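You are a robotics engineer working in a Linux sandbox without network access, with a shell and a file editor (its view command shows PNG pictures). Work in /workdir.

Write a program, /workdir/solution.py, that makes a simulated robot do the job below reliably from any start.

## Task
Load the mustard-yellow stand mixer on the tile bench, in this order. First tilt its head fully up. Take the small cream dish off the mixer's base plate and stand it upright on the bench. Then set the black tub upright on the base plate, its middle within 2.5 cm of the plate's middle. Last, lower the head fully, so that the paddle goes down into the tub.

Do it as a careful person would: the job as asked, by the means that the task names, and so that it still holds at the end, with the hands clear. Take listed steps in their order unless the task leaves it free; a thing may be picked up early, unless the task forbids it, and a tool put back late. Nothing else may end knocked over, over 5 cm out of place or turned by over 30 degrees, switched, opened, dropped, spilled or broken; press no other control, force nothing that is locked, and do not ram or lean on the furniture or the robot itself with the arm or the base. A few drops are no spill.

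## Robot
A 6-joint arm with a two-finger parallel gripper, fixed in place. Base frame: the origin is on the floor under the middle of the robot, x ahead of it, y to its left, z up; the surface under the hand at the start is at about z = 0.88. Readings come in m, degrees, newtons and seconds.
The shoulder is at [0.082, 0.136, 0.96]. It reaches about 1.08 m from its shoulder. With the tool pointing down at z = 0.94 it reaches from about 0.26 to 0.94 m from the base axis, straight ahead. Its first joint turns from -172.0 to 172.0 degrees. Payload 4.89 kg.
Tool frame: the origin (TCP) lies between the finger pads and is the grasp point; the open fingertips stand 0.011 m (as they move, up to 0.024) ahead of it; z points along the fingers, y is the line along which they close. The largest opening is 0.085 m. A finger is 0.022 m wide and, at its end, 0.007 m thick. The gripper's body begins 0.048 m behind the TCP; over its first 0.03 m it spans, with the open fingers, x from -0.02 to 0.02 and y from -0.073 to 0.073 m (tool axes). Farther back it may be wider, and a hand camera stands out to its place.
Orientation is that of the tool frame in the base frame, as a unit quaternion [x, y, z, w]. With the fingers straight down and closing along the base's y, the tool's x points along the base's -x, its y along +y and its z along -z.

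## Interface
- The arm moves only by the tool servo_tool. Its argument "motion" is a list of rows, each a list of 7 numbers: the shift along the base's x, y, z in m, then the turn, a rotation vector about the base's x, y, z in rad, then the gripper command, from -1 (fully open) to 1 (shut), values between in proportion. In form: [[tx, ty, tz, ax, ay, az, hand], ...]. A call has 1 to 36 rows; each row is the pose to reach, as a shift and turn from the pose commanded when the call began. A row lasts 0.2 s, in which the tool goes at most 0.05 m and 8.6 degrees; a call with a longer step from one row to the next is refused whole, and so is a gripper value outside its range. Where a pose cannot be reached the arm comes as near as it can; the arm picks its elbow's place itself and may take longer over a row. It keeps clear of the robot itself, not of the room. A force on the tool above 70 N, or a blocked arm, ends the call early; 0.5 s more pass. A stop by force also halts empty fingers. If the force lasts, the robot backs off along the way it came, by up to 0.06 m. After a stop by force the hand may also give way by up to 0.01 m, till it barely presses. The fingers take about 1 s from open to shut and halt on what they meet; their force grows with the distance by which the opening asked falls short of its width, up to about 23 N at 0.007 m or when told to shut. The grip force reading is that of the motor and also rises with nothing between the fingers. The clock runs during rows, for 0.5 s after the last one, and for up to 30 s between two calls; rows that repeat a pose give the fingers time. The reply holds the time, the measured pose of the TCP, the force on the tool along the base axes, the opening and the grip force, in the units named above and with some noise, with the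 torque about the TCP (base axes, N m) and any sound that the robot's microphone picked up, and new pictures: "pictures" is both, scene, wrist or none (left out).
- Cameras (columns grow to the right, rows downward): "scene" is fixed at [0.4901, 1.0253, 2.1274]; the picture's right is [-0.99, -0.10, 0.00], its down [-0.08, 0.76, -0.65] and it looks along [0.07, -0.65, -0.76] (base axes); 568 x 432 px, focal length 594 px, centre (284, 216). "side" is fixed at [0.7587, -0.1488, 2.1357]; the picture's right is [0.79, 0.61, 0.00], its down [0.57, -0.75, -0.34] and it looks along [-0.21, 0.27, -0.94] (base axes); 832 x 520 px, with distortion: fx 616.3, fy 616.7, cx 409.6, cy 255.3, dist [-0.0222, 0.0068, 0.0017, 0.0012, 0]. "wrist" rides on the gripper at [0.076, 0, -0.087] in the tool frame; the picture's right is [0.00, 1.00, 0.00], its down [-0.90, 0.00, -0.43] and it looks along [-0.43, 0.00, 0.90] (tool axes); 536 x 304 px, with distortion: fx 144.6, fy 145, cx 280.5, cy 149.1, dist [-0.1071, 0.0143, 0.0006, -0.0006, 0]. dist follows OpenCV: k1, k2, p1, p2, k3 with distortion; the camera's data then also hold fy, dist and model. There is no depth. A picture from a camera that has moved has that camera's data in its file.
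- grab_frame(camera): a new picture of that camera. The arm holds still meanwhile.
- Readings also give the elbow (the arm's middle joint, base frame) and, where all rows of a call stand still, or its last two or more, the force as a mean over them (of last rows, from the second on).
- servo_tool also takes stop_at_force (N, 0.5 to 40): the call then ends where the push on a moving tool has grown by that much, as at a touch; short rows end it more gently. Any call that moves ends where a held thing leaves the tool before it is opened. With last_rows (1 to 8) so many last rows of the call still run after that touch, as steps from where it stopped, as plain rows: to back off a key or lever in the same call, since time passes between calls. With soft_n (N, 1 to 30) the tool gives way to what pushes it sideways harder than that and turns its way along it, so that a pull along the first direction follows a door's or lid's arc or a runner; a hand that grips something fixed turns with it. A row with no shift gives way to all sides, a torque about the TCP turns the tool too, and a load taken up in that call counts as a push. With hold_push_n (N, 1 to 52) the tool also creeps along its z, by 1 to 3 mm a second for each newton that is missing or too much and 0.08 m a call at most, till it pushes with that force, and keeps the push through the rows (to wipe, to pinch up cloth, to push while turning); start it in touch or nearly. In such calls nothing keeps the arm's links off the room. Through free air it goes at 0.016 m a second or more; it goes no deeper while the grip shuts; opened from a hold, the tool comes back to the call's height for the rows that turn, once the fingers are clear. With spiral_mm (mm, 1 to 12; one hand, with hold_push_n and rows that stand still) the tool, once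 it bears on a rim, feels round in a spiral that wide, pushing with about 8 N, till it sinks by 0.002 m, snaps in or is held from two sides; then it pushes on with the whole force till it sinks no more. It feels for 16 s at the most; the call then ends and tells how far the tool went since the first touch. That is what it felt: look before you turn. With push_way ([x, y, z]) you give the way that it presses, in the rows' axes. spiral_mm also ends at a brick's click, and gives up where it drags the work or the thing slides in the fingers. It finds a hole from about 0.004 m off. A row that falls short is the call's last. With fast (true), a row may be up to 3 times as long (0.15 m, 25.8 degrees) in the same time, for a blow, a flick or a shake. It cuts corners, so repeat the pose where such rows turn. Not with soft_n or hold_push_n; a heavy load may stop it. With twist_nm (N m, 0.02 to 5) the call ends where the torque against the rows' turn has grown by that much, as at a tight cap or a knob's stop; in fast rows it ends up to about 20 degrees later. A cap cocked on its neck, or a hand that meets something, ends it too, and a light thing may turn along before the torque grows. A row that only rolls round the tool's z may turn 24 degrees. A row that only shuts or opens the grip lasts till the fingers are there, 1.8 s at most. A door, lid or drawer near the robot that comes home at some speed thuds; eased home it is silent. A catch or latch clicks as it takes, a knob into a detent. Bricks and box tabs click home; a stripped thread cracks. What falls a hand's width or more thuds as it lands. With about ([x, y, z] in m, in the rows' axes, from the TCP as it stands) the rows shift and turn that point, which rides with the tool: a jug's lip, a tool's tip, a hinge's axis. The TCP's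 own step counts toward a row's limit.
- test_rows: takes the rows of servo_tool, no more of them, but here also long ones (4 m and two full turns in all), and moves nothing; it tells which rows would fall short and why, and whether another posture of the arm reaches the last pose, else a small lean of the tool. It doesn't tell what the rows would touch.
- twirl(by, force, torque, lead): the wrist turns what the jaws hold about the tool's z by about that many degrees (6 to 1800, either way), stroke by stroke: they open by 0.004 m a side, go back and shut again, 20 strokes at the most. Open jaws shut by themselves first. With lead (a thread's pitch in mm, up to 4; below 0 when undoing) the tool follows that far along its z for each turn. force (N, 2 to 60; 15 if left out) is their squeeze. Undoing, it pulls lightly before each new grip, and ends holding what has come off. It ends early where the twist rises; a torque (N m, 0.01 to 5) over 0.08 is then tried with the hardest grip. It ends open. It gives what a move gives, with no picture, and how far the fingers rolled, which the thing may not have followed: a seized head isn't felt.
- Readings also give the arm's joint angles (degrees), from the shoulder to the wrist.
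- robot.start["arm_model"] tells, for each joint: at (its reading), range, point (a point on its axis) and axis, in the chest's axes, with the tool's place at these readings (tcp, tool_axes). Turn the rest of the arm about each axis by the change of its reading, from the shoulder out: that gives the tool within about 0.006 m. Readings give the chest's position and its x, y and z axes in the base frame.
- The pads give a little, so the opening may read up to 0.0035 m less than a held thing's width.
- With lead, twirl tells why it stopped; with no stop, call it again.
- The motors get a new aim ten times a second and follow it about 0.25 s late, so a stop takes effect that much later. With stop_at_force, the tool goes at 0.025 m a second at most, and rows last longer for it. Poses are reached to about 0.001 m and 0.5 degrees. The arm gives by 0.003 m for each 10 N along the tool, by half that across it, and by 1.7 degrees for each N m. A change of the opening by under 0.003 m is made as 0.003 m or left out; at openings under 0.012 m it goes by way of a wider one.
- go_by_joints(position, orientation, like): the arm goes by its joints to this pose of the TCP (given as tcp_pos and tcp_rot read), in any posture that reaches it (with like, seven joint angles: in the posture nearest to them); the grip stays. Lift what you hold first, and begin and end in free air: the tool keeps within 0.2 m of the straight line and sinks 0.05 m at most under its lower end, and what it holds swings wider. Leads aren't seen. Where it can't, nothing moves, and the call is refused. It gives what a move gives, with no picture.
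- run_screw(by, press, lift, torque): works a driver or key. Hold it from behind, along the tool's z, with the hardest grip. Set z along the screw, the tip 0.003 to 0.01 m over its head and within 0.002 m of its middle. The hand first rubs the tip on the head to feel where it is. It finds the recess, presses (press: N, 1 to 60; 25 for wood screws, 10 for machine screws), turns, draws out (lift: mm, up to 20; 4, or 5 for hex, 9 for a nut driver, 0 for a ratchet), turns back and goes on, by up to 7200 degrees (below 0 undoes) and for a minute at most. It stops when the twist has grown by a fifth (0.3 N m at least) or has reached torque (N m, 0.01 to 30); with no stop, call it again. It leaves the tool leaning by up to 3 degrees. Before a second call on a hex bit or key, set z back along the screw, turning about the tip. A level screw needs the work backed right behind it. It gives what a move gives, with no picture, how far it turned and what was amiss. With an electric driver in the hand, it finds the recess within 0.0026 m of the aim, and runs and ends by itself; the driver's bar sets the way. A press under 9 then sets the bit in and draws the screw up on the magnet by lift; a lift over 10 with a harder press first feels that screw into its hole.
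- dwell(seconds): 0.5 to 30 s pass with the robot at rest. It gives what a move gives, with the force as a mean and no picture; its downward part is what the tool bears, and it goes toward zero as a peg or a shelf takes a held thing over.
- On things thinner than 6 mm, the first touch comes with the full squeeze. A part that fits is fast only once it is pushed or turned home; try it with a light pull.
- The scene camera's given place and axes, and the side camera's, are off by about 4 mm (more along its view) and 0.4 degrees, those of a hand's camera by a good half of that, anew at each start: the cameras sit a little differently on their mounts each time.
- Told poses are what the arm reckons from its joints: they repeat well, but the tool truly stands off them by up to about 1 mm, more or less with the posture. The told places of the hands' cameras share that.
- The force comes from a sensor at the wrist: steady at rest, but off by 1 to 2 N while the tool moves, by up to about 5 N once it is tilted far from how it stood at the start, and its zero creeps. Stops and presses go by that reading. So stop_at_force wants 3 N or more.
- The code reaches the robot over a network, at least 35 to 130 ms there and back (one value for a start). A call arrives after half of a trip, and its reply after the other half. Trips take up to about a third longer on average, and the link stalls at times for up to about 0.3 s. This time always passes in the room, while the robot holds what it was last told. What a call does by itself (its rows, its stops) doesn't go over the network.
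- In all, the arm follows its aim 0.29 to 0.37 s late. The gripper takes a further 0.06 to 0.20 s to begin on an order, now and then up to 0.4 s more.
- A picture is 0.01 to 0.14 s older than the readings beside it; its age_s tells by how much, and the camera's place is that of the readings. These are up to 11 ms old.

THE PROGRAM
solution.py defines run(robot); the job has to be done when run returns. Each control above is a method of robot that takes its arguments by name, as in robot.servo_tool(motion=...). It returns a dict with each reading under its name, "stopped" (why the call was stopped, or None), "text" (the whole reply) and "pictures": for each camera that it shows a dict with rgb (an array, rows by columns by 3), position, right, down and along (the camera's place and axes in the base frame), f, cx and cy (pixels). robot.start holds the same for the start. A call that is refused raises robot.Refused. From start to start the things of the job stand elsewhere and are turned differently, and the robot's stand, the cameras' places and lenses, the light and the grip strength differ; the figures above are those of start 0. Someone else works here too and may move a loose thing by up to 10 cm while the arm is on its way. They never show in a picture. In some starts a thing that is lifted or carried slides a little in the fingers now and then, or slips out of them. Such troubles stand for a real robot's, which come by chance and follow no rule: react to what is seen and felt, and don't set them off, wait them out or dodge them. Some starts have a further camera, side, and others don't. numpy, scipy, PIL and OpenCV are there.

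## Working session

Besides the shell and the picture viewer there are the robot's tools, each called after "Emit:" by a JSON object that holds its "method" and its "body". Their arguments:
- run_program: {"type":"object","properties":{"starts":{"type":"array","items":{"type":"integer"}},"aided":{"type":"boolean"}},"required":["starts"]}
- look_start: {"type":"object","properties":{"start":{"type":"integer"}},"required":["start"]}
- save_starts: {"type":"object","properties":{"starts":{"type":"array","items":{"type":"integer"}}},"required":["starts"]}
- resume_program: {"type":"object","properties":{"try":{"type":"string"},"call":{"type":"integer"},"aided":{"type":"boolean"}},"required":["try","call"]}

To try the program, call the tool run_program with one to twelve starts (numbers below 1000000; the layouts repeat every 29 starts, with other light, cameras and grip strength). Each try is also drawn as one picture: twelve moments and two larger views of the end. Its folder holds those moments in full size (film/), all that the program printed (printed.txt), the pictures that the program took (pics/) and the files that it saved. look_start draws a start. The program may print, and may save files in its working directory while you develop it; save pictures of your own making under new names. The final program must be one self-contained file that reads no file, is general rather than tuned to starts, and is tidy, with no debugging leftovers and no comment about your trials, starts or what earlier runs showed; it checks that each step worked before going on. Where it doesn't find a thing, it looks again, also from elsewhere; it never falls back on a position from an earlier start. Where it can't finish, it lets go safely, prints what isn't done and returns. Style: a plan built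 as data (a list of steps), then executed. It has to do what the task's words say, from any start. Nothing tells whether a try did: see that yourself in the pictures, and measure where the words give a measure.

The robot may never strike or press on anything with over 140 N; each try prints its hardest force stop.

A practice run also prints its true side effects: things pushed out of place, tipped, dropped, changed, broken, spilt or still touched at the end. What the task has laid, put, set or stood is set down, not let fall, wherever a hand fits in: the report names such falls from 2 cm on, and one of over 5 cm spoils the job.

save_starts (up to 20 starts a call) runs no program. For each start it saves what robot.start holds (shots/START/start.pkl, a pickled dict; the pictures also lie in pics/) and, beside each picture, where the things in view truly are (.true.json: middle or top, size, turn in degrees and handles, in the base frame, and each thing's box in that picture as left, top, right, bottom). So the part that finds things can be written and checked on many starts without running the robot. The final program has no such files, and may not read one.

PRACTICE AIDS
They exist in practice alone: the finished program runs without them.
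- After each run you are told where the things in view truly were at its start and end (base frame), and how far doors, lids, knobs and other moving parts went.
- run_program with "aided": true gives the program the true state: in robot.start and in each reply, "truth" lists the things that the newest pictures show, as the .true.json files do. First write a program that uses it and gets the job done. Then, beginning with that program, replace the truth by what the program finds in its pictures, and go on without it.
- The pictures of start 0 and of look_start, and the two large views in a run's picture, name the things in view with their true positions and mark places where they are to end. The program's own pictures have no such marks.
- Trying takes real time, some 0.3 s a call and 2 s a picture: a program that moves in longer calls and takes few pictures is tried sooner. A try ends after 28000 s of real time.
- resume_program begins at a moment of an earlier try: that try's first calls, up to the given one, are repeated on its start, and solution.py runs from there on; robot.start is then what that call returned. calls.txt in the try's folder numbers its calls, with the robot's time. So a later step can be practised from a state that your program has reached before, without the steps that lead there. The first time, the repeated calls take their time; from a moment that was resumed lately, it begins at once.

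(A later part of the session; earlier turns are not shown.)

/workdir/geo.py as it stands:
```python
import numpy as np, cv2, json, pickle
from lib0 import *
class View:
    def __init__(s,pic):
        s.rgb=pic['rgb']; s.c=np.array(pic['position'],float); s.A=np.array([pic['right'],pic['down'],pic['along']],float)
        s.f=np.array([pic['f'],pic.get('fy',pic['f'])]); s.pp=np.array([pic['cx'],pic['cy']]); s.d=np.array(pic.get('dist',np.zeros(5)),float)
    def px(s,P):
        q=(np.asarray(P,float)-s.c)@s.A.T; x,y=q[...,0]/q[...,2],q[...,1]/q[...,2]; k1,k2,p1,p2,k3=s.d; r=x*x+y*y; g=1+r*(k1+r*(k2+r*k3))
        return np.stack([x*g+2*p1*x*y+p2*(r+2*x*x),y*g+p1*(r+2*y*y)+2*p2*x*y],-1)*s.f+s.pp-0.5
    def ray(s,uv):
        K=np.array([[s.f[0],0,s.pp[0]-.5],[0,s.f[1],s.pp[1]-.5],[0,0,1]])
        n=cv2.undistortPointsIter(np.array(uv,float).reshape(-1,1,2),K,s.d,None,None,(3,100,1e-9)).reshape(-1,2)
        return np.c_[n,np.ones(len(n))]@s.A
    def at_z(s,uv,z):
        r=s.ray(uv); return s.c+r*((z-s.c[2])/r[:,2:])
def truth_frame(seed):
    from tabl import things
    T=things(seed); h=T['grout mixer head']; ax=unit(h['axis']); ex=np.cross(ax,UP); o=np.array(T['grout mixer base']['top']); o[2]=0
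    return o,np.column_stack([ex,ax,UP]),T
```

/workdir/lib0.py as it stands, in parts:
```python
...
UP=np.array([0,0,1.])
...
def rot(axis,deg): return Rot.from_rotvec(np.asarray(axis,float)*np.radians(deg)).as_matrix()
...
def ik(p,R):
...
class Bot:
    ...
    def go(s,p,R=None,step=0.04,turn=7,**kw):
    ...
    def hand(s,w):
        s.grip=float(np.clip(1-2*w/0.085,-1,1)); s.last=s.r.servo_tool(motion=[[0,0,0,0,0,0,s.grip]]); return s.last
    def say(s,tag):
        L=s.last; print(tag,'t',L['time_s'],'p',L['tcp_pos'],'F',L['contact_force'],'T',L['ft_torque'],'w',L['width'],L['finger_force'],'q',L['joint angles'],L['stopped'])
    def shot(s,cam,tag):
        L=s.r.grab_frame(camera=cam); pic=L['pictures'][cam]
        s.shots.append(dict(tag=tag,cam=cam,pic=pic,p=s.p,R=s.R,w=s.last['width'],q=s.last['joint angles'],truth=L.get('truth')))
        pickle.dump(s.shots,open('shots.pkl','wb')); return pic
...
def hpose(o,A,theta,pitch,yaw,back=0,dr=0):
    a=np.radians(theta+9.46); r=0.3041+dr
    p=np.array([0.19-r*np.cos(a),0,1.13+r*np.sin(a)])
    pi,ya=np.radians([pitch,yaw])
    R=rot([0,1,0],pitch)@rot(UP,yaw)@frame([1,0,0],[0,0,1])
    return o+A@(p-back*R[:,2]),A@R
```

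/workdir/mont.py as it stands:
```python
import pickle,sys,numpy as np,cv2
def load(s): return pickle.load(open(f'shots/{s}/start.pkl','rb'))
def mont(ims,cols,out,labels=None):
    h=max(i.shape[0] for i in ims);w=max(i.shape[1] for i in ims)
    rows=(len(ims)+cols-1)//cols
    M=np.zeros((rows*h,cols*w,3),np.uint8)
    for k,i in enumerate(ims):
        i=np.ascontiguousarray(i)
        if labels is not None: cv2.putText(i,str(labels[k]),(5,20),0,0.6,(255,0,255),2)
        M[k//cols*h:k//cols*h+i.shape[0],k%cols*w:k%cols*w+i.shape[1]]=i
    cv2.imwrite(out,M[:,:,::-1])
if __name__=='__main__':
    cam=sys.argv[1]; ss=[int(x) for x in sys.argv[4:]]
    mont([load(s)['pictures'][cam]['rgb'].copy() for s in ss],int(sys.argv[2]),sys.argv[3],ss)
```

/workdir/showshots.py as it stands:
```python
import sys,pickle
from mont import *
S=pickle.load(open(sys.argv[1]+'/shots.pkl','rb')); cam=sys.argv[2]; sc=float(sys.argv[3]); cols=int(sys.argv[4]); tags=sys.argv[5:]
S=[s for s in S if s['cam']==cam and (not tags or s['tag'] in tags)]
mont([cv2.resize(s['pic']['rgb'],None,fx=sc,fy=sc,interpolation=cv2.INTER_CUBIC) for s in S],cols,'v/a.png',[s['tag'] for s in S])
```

View /workdir/v/a.png

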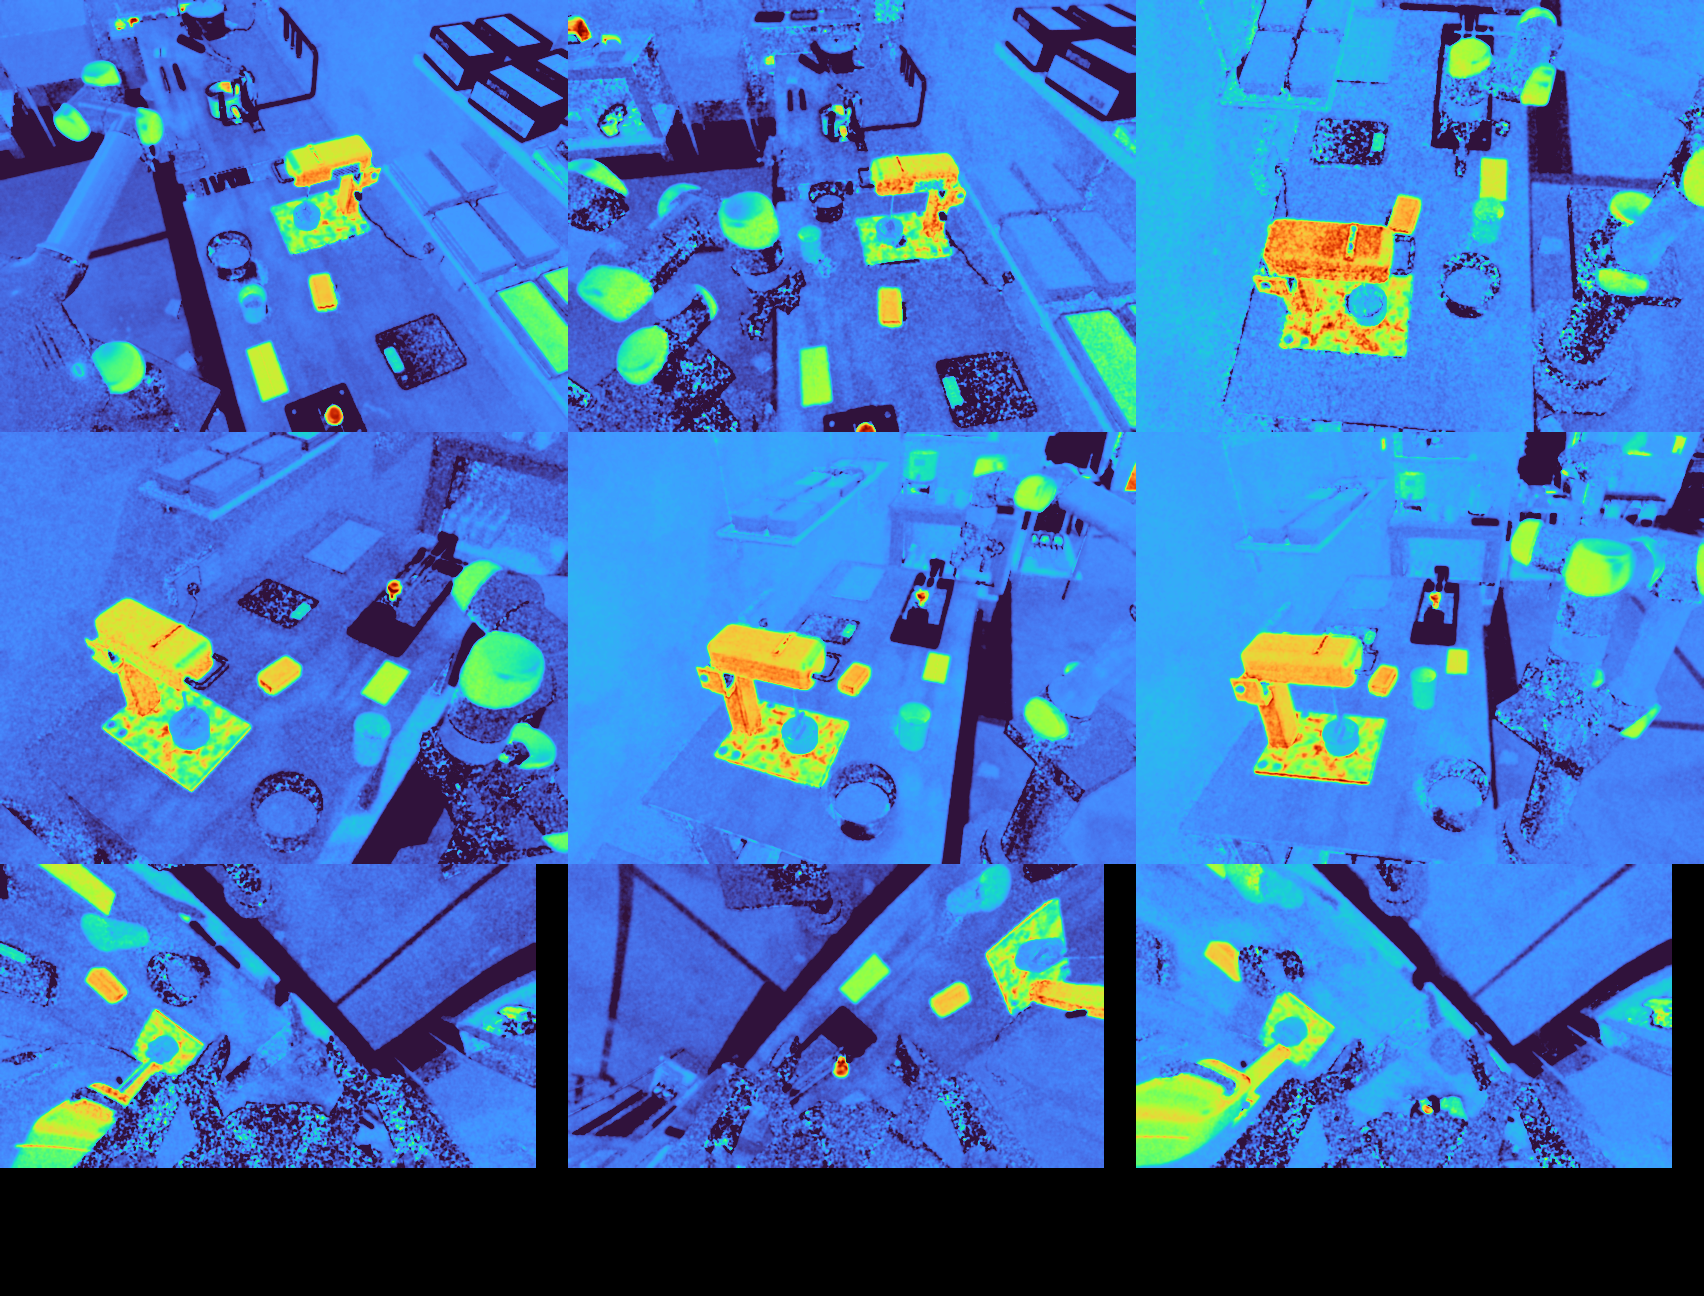

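```bash
cd /workdir; tail -12 runs/003_start0/calls.txt; cat >> lib0.py <<'E'
def rim_pose(c,A,r,z,phi,lean,flare=0,top=1):
    f=np.radians(phi); rad=A@np.array([np.cos(f),np.sin(f),0]); t=np.cross(UP,rad)
    up=rot(t,flare)@UP; l=np.radians(lean)
    zz=-(np.cos(l)*up+np.sin(l)*t); x=top*(-t*np.cos(l)+up*np.sin(l))
    return np.array([c[0],c[1],z])+r*rad,np.column_stack([x,np.cross(zz,x),zz])
def tr(b,names=('ramekin','grout tub','grout mixer head')):
    for t in b.shots[-1]['truth'] or []:
        if t['name'] in names: print('   ',t['name'],t['centre'],t.get('tilt'),t.get('foot_top_z'),t.get('now'))
E
cat > e2.py <<'E'
def run(robot):
    b=Bot(robot); o=np.array([.7,.28,0]);A=np.eye(3); W=lambda *p:o+A@np.array(p)
    b.grip=0.18
    b.go(W(-0.2,-0.12,1.38))
    p,R=rim_pose(o,A,0.042,0.934,200,35)
    b.go(W(-0.17,-0.15,1.15),R); b.shot('wrist','hub'); b.hand(0.03)
    b.go(p+[0,0,0.06],R); b.shot('wrist','rpre'); b.shot('scene','rpre'); b.say('pre')
    b.go(p,R,stop_at_force=6); b.say('down'); b.shot('wrist','rdown')
    b.hand(0); b.last=robot.dwell(seconds=0.6); b.say('shut'); b.shot('wrist','rshut'); tr(b)
    b.go(p+[0,0,0.02],R,step=0.01); b.last=robot.dwell(seconds=0.6); b.say('lift'); b.shot('wrist','rlift'); b.shot('scene','rlift'); tr(b)
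    d=W(0.05,-0.19,0); p2,R2=rim_pose(d,A,0.042,0.914,200,35)
    b.go(p2+[0,0,0.04],R2,step=0.02); b.last=robot.dwell(seconds=0.6); b.say('carried'); b.shot('wrist','rcar'); tr(b)
    b.go(p2-[0,0,0.01],R2,stop_at_force=4); b.say('set'); b.shot('wrist','rset'); tr(b)
    b.hand(0.03); b.go(b.p+[0,0,0.06]); b.shot('wrist','rdone'); tr(b)
    c=np.array([0.408,0.338,0])
    b.go(W(-0.15,-0.15,1.12))
    p,R=rim_pose(c,A,0.070,0.958,200,35)
    b.go(p+[0,0,0.14],R); b.shot('wrist','thigh')
    b.go(p+[0,0,0.06],R); b.shot('wrist','tpre'); b.shot('scene','tpre'); b.say('pre')
    b.go(p,R,stop_at_force=6); b.last=robot.dwell(seconds=0.6); b.say('down'); b.shot('wrist','tdown')
    b.hand(0); b.last=robot.dwell(seconds=0.6); b.say('shut'); b.shot('wrist','tshut'); tr(b)
    b.go(p+[0,0,0.04],R,step=0.01); b.last=robot.dwell(seconds=0.6); b.say('lift'); b.shot('wrist','tlift'); b.shot('scene','tlift'); tr(b)
    p2,R2=rim_pose(o,A,0.070,0.978,200,35)
    b.go(p2+[0,0,0.02],R2,step=0.02); b.last=robot.dwell(seconds=0.6); b.say('carried'); b.shot('wrist','tcar'); b.shot('scene','tcar');b.shot('side','tcar'); tr(b)
    b.go(p2-[0,0,0.01],R2,stop_at_force=5); b.say('set'); b.shot('wrist','tset'); tr(b)
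    b.hand(0.03); b.go(b.p+[0,0,0.05]); b.shot('wrist','tdone'); tr(b)
    b.go(W(-0.2,-0.15,1.1)); b.go(W(-0.22,-0.12,1.36))
    b.go(*hpose(o,A,65,35,10,back=0.10)); b.shot('wrist','hpre'); b.hand(0.035)
    b.go(*hpose(o,A,65,35,10,back=0.004),stop_at_force=8); b.say('in')
    b.hand(0); b.say('shut')
    for th in list(range(60,4,-5))+[2,1,0,-1]:
        b.go(*hpose(o,A,th,15+th*20/65,10,back=0.004),stop_at_force=25); b.say(f'th{th}')
        if b.last['stopped']: print(b.last['text']); break
    b.shot('wrist','low'); tr(b)
    b.hand(0.045); b.go(b.p-0.1*b.R[:,2]); b.shot('wrist','end'); b.shot('scene','end'); tr(b)
E
cat lib0.py e2.py > solution.py; python3 - <<'E'
from lib0 import *
o=np.array([.7,.28,0]);A=np.eye(3)
print(np.round(ik(*rim_pose(o,A,.042,.934,200,35))[0]),np.round(ik(*rim_pose([.408,.338],A,.07,.958,200,35))[0]),ik(*hpose(o,A,65,35,10)),rim_pose(o,A,.042,.934,180,35))
E
```

```text
44 45.7 s servo_tool
45 47.0 s servo_tool
46 48.4 s servo_tool
47 48.4 s grab_frame
48 48.5 s grab_frame
49 51.0 s servo_tool
50 52.4 s servo_tool
51 52.4 s grab_frame
52 52.5 s grab_frame
53 52.5 s grab_frame
54 58.1 s dwell
55 58.2 s grab_frame
[  0.  28.   0.  89. 104.  57.  66.] [  8. -11.   0. 133. 114.  56.  76.] (array([ 10.41808707,  21.88970355,   0.        ,  49.85193242,
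       127.33671703,  88.57267693,  95.95525752]), np.float64(0.7410295131960138)) (array([0.658, 0.28 , 0.934]), array([[ 1.00317193e-16,  1.00000000e+00,  7.02428547e-17],
       [ 8.19152044e-01, -1.22464680e-16,  5.73576436e-01],
       [ 5.73576436e-01,  0.00000000e+00, -8.19152044e-01]]))
```

Emit:
{"method": "resume_program", "body": {"try": "runs/003_start0", "call": 54, "aided": true}}

```text
start 0: the program ran to its end; ended at 152 s after 78 calls; force stops 0; side effects: none; picture: runs/004_start0/film.png
truly, at the start (base frame, m): grout mixer head middle [0.758, 0.28, 1.175], turned to -0.0 degrees (shut 0.0, open 65.0); ramekin middle [0.7, 0.28, 0.923], turned 180.0 degrees; tile bench top top [0.65, -0.18, 0.88], turned -90.0 degrees; grout tub middle [0.408, 0.338, 0.928], turned -168.0 degrees; grout mixer base top [0.7, 0.28, 0.9], turned -90.0 degrees; water measuring cup middle [0.332, 0.07, 0.935], turned 180.0 degrees; wall tile middle [0.82, -0.046, 1.364], turned -91.0 degrees; grout sponge middle [0.64, 0.0, 0.903]; wall tile middle [0.821, -0.046, 1.372], turned -90.0 degrees; mixing paddle middle [0.7, 0.28, 1.011], turned to -0.0 degrees (shut 0.0, open 360.0); wall tile middle [0.819, -0.047, 1.38], turned -89.0 degrees; wall tile middle [0.821, -0.048, 1.388], turned -89.0 degrees; wall tile middle [0.82, -0.048, 1.396], turned -89.0 degrees; marked green tile middle [0.4, -0.16, 0.884], turned -90.0 degrees; wall tile middle [0.82, -0.219, 1.364], turned -91.0 degrees; wall tile middle [0.823, -0.217, 1.372], turned -89.0 degrees
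truly, at the end (base frame, m): grout mixer head middle [0.758, 0.28, 1.175], turned to -0.0 degrees (shut 0.0, open 65.0); ramekin middle [0.79, 0.336, 0.923], turned 175.0 degrees; tile bench top top [0.65, -0.18, 0.88], turned -90.0 degrees; grout tub middle [0.693, 0.282, 0.948], turned -167.0 degrees; grout mixer base top [0.7, 0.28, 0.9], turned -90.0 degrees; mixing paddle middle [0.7, 0.28, 1.011], turned to -0.0 degrees (shut 0.0, open 360.0); water measuring cup middle [0.332, 0.07, 0.935], turned 180.0 degrees; grout sponge middle [0.639, 0.0, 0.903]
truly, parts that move: grout mixer head turns from 0 (shut) to 65 (open) degrees: -0 at the start, -0 to 65 on the way, -0 at the end; mixing paddle turns from 0 (shut) to 360 (open) degrees: -0 at the start, -0 to -0 on the way, -0 at the end; grout mixer switch turns from 0 (shut) to 48 (open) degrees: -0 at the start, -0 to -0 on the way, -0 at the end
7, 0.279, 1.4059] F [10.7, -0.2, 0.7] T [0.08, 0.15, -0.41] w 0.0155 22.7 q [11.5, 12.7, 0.0, 66.6, 137.7, 89.8, 96.1] None
th50 t 128.0 p [0.7324, 0.279, 1.3939] F [11.5, -1.1, 0.9] T [0.02, 0.22, -0.46] w 0.0155 23.0 q [12.2, 9.0, 0.0, 74.3, 143.8, 90.7, 96.1] None
th45 t 129.8 p [0.7093, 0.2791, 1.3795] F [12.0, -2.9, 0.6] T [0.09, 0.15, -0.44] w 0.0155 23.0 q [12.8, 5.8, 0.0, 80.8, 148.2, 91.2, 96.1] None
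th40 t 131.7 p [0.6886, 0.2792, 1.3638] F [10.8, -1.9, 0.3] T [0.05, 0.1, -0.49] w 0.0155 22.9 q [13.5, 3.1, 0.0, 86.8, 152.9, 92.1, 96.1] None
th35 t 133.5 p [0.6686, 0.279, 1.3456] F [8.9, -2.6, 1.2] T [0.05, 0.06, -0.38] w 0.0155 22.7 q [14.2, 0.8, 0.0, 93.0, 158.4, 93.0, 96.0] None
th30 t 135.3 p [0.6505, 0.279, 1.3262] F [7.6, -2.8, 3.3] T [-0.17, 0.12, -0.55] w 0.0155 23.1 q [14.7, -1.1, 0.0, 98.7, 163.7, 93.1, 96.0] None
th25 t 137.1 p [0.6339, 0.2791, 1.3048] F [3.9, -2.5, 4.1] T [-0.18, 0.08, -0.54] w 0.0155 22.7 q [15.6, -2.2, 0.0, 104.3, 169.9, 94.6, 95.8] None
th20 t 138.8 p [0.6202, 0.2794, 1.2825] F [0.9, -4.8, 6.4] T [-0.14, 0.04, -0.44] w 0.0155 23.2 q [16.1, -2.8, 0.0, 109.1, 175.3, 95.0, 95.6] None
th15 t 140.6 p [0.6083, 0.2794, 1.2587] F [-3.5, -4.8, 7.8] T [-0.28, 0.06, -0.42] w 0.0155 23.5 q [17.0, -2.7, 0.0, 113.5, 181.2, 96.3, 95.7] None
th10 t 142.6 p [0.598, 0.2794, 1.2316] F [-6.3, -3.7, 6.0] T [-0.17, 0.11, -0.34] w 0.0155 23.0 q [17.2, -1.9, 0.0, 118.2, 188.3, 96.1, 95.1] None
th5 t 144.3 p [0.5912, 0.2794, 1.2073] F [-8.2, -3.9, 6.9] T [-0.22, 0.11, -0.4] w 0.0155 23.0 q [17.6, -0.2, 0.0, 121.8, 195.1, 96.6, 94.8] None
th2 t 145.6 p [0.5876, 0.2795, 1.1909] F [-10.1, -4.8, 6.1] T [-0.28, 0.08, -0.37] w 0.0155 22.5 q [18.0, 1.5, 0.0, 123.8, 199.6, 97.4, 94.7] None
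th1 t 146.5 p [0.5869, 0.2795, 1.1866] F [-11.0, -2.2, 5.9] T [-0.38, 0.07, -0.41] w 0.0155 22.4 q [18.0, 2.0, 0.0, 124.4, 201.3, 97.3, 94.7] None
th0 t 147.5 p [0.5864, 0.2796, 1.1813] F [-11.4, -1.5, 6.4] T [-0.47, 0.07, -0.52] w 0.0155 22.5 q [18.2, 2.8, 0.0, 124.9, 203.0, 97.8, 94.7] None
th-1 t 148.4 p [0.5864, 0.2796, 1.1811] F [-5.7, -0.2, 20.6] T [-0.48, 0.0, -0.45] w 0.0155 23.0 q [18.2, 3.1, 0.0, 125.1, 204.2, 97.8, 94.6] None
    grout mixer head [0.758, 0.28, 1.175] None None -0.0
    ramekin [0.79, 0.336, 0.923] 0 [0.9, 0.946] None
    grout tub [0.693, 0.282, 0.948] 0 [0.9, 0.995] None
    grout mixer head [0.758, 0.28, 1.175] None None -0.0
    ramekin [0.79, 0.336, 0.923] 0 [0.9, 0.946] None
    grout tub [0.693, 0.282, 0.948] 0 [0.9, 0.995] None
```

```bash
cd /workdir; grep -v '^th[0-9]' runs/004_start0/printed.txt | cut -c1-170; grep '^th[56]' runs/004_start0/printed.txt; python3 showshots.py runs/004_start0 wrist 1.15 3
```

```text
pre t 66.7 p [0.6603, 0.2661, 0.9943] F [-2.1, -2.6, 0.6] T [0.26, -0.22, -0.26] w 0.0305 0.0 q [0.1, 25.3, 0.0, 83.9, 95.5, 57.3, 66.1] None
down t 69.9 p [0.6605, 0.2654, 0.934] F [-0.9, -2.7, 1.0] T [0.22, -0.07, -0.18] w 0.0305 0.0 q [0.0, 28.4, 0.0, 88.7, 103.6, 57.2, 66.1] None
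shut t 72.4 p [0.6604, 0.2654, 0.9341] F [-1.1, -2.5, 0.7] T [0.23, -0.08, -0.18] w 0.0 18.7 q [0.0, 28.2, 0.0, 89.1, 104.3, 57.2, 66.0] None
    grout mixer head [0.874, 0.28, 1.269] None None 64.8
    ramekin [0.782, 0.334, 0.923] 0 [0.9, 0.946] None
    grout tub [0.408, 0.338, 0.928] 0 [0.88, 0.975] None
lift t 74.7 p [0.6607, 0.2655, 0.9537] F [-1.8, -2.7, 0.1] T [0.31, -0.17, -0.24] w 0.0 18.9 q [0.2, 27.2, 0.0, 87.2, 101.2, 57.7, 66.4] None
    grout mixer head [0.874, 0.28, 1.269] None None 64.8
    ramekin [0.782, 0.334, 0.923] 0 [0.9, 0.946] None
    grout tub [0.408, 0.338, 0.928] 0 [0.88, 0.975] None
carried t 78.7 p [0.7103, 0.0755, 0.9544] F [-1.8, -2.2, 0.6] T [0.21, -0.16, -0.24] w 0.0 18.4 q [-15.6, 32.1, 0.0, 77.2, 86.7, 62.1, 48.8] None
    grout mixer head [0.874, 0.28, 1.269] None None 64.8
    ramekin [0.782, 0.334, 0.923] 0 [0.9, 0.946] None
    grout tub [0.408, 0.338, 0.928] 0 [0.88, 0.975] None
set t 81.7 p [0.7103, 0.0757, 0.9061] F [-1.1, -2.4, 1.3] T [0.23, -0.08, -0.16] w 0.0 18.7 q [-15.5, 34.4, 0.0, 81.1, 93.5, 62.3, 49.0] stopped in row 2: the force on th
    grout mixer head [0.874, 0.28, 1.269] None None 64.8
    ramekin [0.782, 0.334, 0.923] 0 [0.9, 0.946] None
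    grout tub [0.408, 0.338, 0.928] 0 [0.88, 0.975] None
    grout mixer head [0.874, 0.28, 1.269] None None 64.8
    ramekin [0.782, 0.334, 0.923] 0 [0.9, 0.946] None
    grout tub [0.408, 0.338, 0.928] 0 [0.88, 0.975] None
pre t 90.0 p [0.3432, 0.314, 1.0175] F [-2.0, -2.7, 0.7] T [0.26, -0.21, -0.25] w 0.03 0.0 q [8.5, -15.0, 0.0, 125.9, 102.6, 56.1, 75.9] None
down t 94.3 p [0.3413, 0.3143, 0.9587] F [-1.4, -2.5, 1.0] T [0.2, -0.13, -0.19] w 0.03 0.0 q [8.2, -10.7, 0.0, 132.5, 113.4, 55.6, 75.5] None
shut t 97.0 p [0.3414, 0.3138, 0.9592] F [-0.3, -2.6, 1.3] T [0.48, -0.45, -0.31] w 0.0085 23.2 q [8.2, -11.3, 0.0, 133.0, 114.2, 55.7, 75.6] None
    grout mixer head [0.874, 0.28, 1.269] None None 64.8
    ramekin [0.782, 0.334, 0.923] 0 [0.9, 0.946] None
    grout tub [0.404, 0.34, 0.928] 0 [0.88, 0.975] None
lift t 99.8 p [0.3429, 0.3142, 0.9974] F [-2.1, -2.5, -4.4] T [0.16, 0.03, -0.26] w 0.0067 22.9 q [8.2, -13.4, 0.0, 127.9, 105.4, 55.7, 75.6] None
    grout mixer head [0.874, 0.28, 1.269] None None 64.8
    ramekin [0.782, 0.334, 0.923] 0 [0.9, 0.946] None
    grout tub [0.401, 0.339, 0.956] 8 [0.897, 1.016] None
carried t 104.8 p [0.6336, 0.2561, 0.9977] F [-2.0, -2.4, -4.1] T [0.1, 0.1, -0.22] w 0.0067 22.9 q [-0.8, 21.1, 0.0, 89.5, 97.1, 57.4, 65.3] None
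    grout mixer head [0.874, 0.28, 1.269] None None 64.8
    ramekin [0.788, 0.335, 0.923] 0 [0.9, 0.946] None
    grout tub [0.693, 0.281, 0.958] 7 [0.9, 1.016] None
set t 106.3 p [0.6341, 0.2557, 0.9926] F [-1.2, -3.0, -2.0] T [0.18, -0.12, -0.23] w 0.0067 22.9 q [-0.9, 21.1, 0.0, 90.2, 98.4, 57.4, 65.3] stopped in row 1: the force o
    grout mixer head [0.874, 0.28, 1.269] None None 64.8
    ramekin [0.79, 0.336, 0.923] 0 [0.9, 0.946] None
    grout tub [0.694, 0.281, 0.954] 6 [0.897, 1.011] None
    grout mixer head [0.874, 0.28, 1.269] None None 64.8
    ramekin [0.79, 0.336, 0.923] 0 [0.9, 0.946] None
    grout tub [0.693, 0.282, 0.948] 0 [0.9, 0.995] None
in t 121.2 p [0.8056, 0.279, 1.4247] F [2.1, 2.4, 0.5] T [-0.22, 0.2, -0.24] w 0.0355 0.1 q [10.4, 21.6, 0.0, 49.8, 126.6, 88.6, 95.9] None
shut t 122.5 p [0.8051, 0.279, 1.4238] F [-0.2, 2.0, 0.3] T [-0.11, 0.17, -0.39] w 0.0155 23.0 q [10.4, 21.3, 0.0, 50.6, 127.6, 88.6, 96.1] None
th-1 t 148.4 p [0.5864, 0.2796, 1.1811] F [-5.7, -0.2, 20.6] T [-0.48, 0.0, -0.45] w 0.0155 23.0 q [18.2, 3.1, 0.0, 125.1, 204.2, 97.8, 94.6] None
    grout mixer head [0.758, 0.28, 1.175] None None -0.0
    ramekin [0.79, 0.336, 0.923] 0 [0.9, 0.946] None
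    grout tub [0.693, 0.282, 0.948] 0 [0.9, 0.995] None
    grout mixer head [0.758, 0.28, 1.175] None None -0.0
    ramekin [0.79, 0.336, 0.923] 0 [0.9, 0.946] None
    grout tub [0.693, 0.282, 0.948] 0 [0.9, 0.995] None
th60 t 124.3 p [0.7837, 0.2788, 1.4173] F [11.2, 0.3, 0.5] T [0.02, 0.18, -0.48] w 0.0155 23.1 q [10.9, 17.3, 0.0, 58.1, 132.5, 89.4, 96.2] None
th55 t 126.2 p [0.7557, 0.279, 1.4059] F [10.7, -0.2, 0.7] T [0.08, 0.15, -0.41] w 0.0155 22.7 q [11.5, 12.7, 0.0, 66.6, 137.7, 89.8, 96.1] None
th50 t 128.0 p [0.7324, 0.279, 1.3939] F [11.5, -1.1, 0.9] T [0.02, 0.22, -0.46] w 0.0155 23.0 q [12.2, 9.0, 0.0, 74.3, 143.8, 90.7, 96.1] None
th5 t 144.3 p [0.5912, 0.2794, 1.2073] F [-8.2, -3.9, 6.9] T [-0.22, 0.11, -0.4] w 0.0155 23.0 q [17.6, -0.2, 0.0, 121.8, 195.1, 96.6, 94.8] None
```

View /workdir/v/a.png

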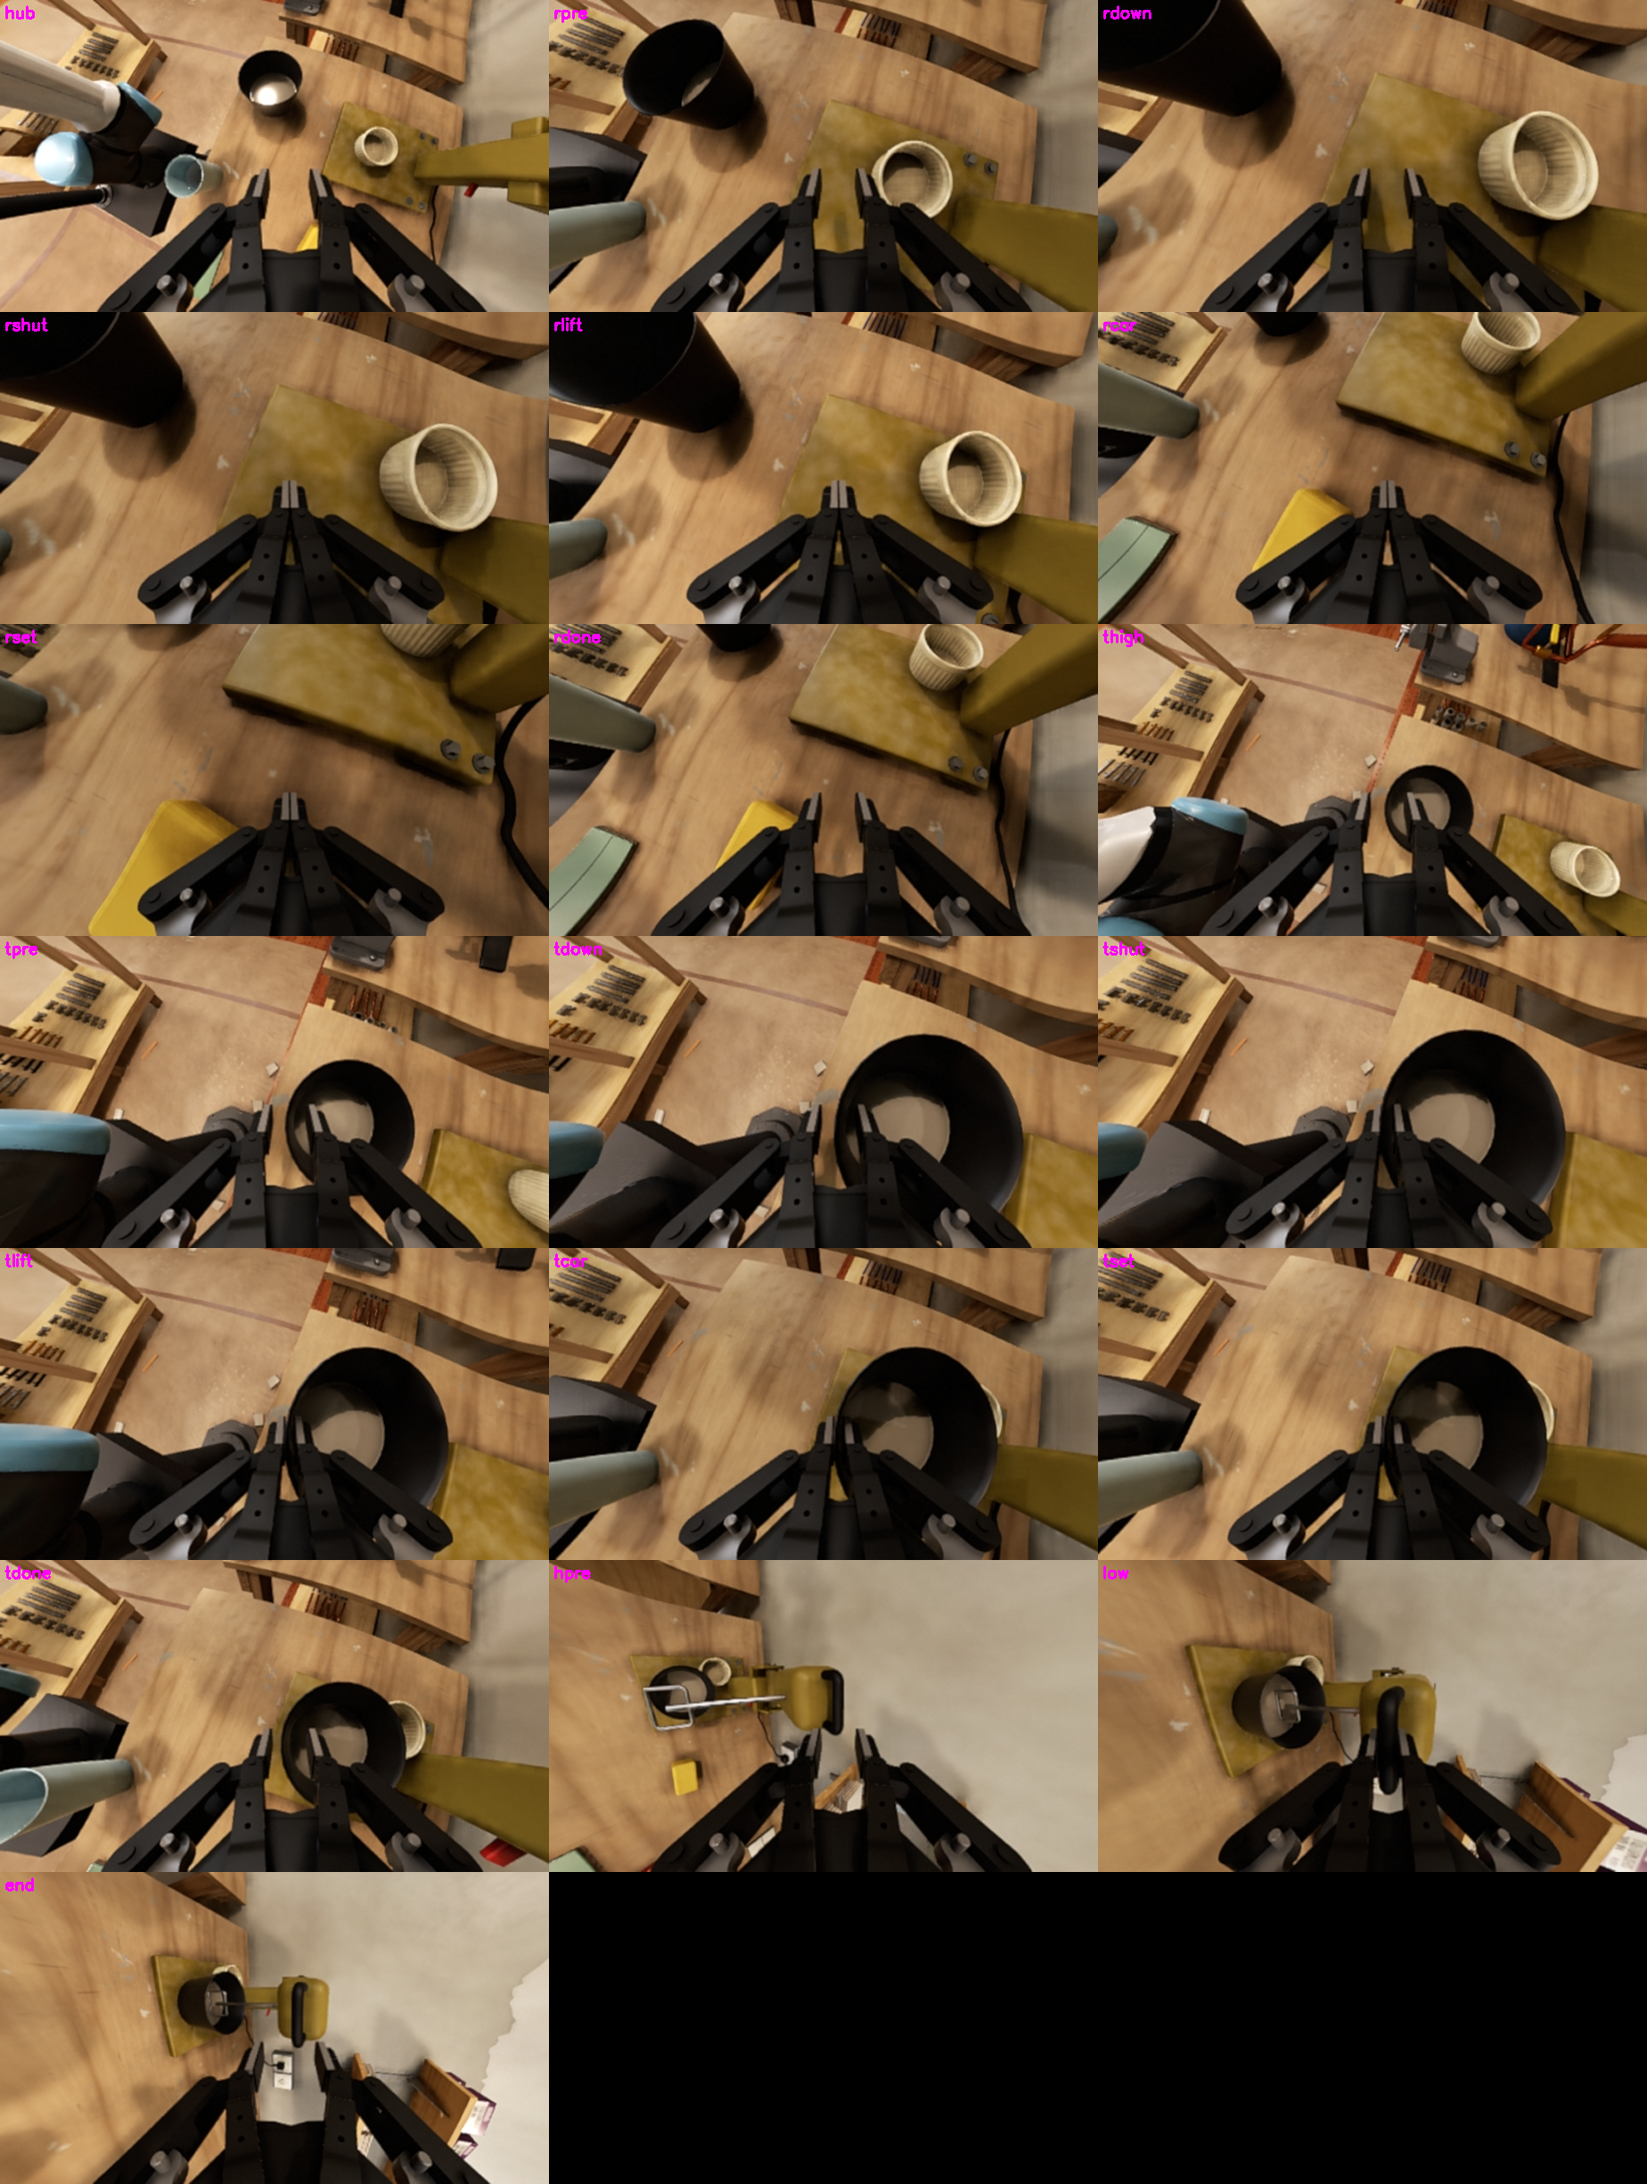

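```bash
cd /workdir; cat > ov1.py <<'E'
from geo import *
from mont import *
S={s['tag']+s['cam']:s for r in ('003','004') for s in pickle.load(open(f'runs/{r}_start0/shots.pkl','rb'))}
o=np.array([.7,.28,0]); a=np.linspace(0,2*np.pi,60)
def circ(c,r,z): return np.c_[c[0]+r*np.cos(a),c[1]+r*np.sin(a),a*0+z]
def panel(tag,curves,c,half,size=600):
    v=View(S[tag]['pic']); u=v.px(np.array(c)); k=size/(2*half)
    Mx=np.array([[k,0,size/2-k*u[0]],[0,k,size/2-k*u[1]]]); im=cv2.warpAffine((255*(v.rgb/255.)**.7).astype(np.uint8),Mx,(size,size),flags=cv2.INTER_CUBIC)
    for C in curves:
        cv2.polylines(im,[((v.px(C)-u)*k+size/2).round().astype(np.int32)],False,(0,255,255),1)
    return im
t=[.408,.338]; r=[.782,.334]
tub=[circ(t,.073,.975),circ(t,.066,.88),circ(t,.064,.905)]; ram=[circ(r,.0445,.946),circ(r,.04,.946),circ(r,.04,.9)]
def head(P,th): return (np.array(P,float)-[.19,0,1.13])@rot([0,1,0],th).T+[.19,0,1.13]+o
pad=[[0,-.03,.975],[0,-.03,.925],[0,.03,.925],[0,.03,.975],[0,-.03,.975]]
han=[[-.07,-.04,1.18],[-.11,-.04,1.18],[-.11,.04,1.18],[-.07,.04,1.18]]
ims=[panel('rprewrist',tub,[*t,.93],90),panel('tprewrist',tub,[*t,.95],80),panel('hubwrist',tub,[*t,.93],50),
panel('rshutwrist',ram,[*r,.93],70),panel('rcarwrist',ram,[*r,.93],60),
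panel('afterwrist',[head(pad,64.8),head([[0,0,1.135],[0,0,.95]],64.8)],head([0,0,.97],64.8),90),
panel('hprewrist',[head(pad,64.8),head(han,64.8)],head([0,0,1.06],64.8),110),panel('pre5wrist',[head(pad,0),head(han,0)],head([0,0,1.1],0),80),panel('p30wrist',[head(pad,0),head(han,0)],head([0,0,1.1],0),70)]
mont(ims,3,'v/a.png')
v=View(load(0)['pictures']['side']); print(v.at_z([[117,250]],0.80),v.at_z([[117,250]],0.75))
E
python3 ov1.py
```

```text
[[-0.08102386 -0.17084141  0.8       ]] [[-0.11245771 -0.1716665   0.75      ]]
```

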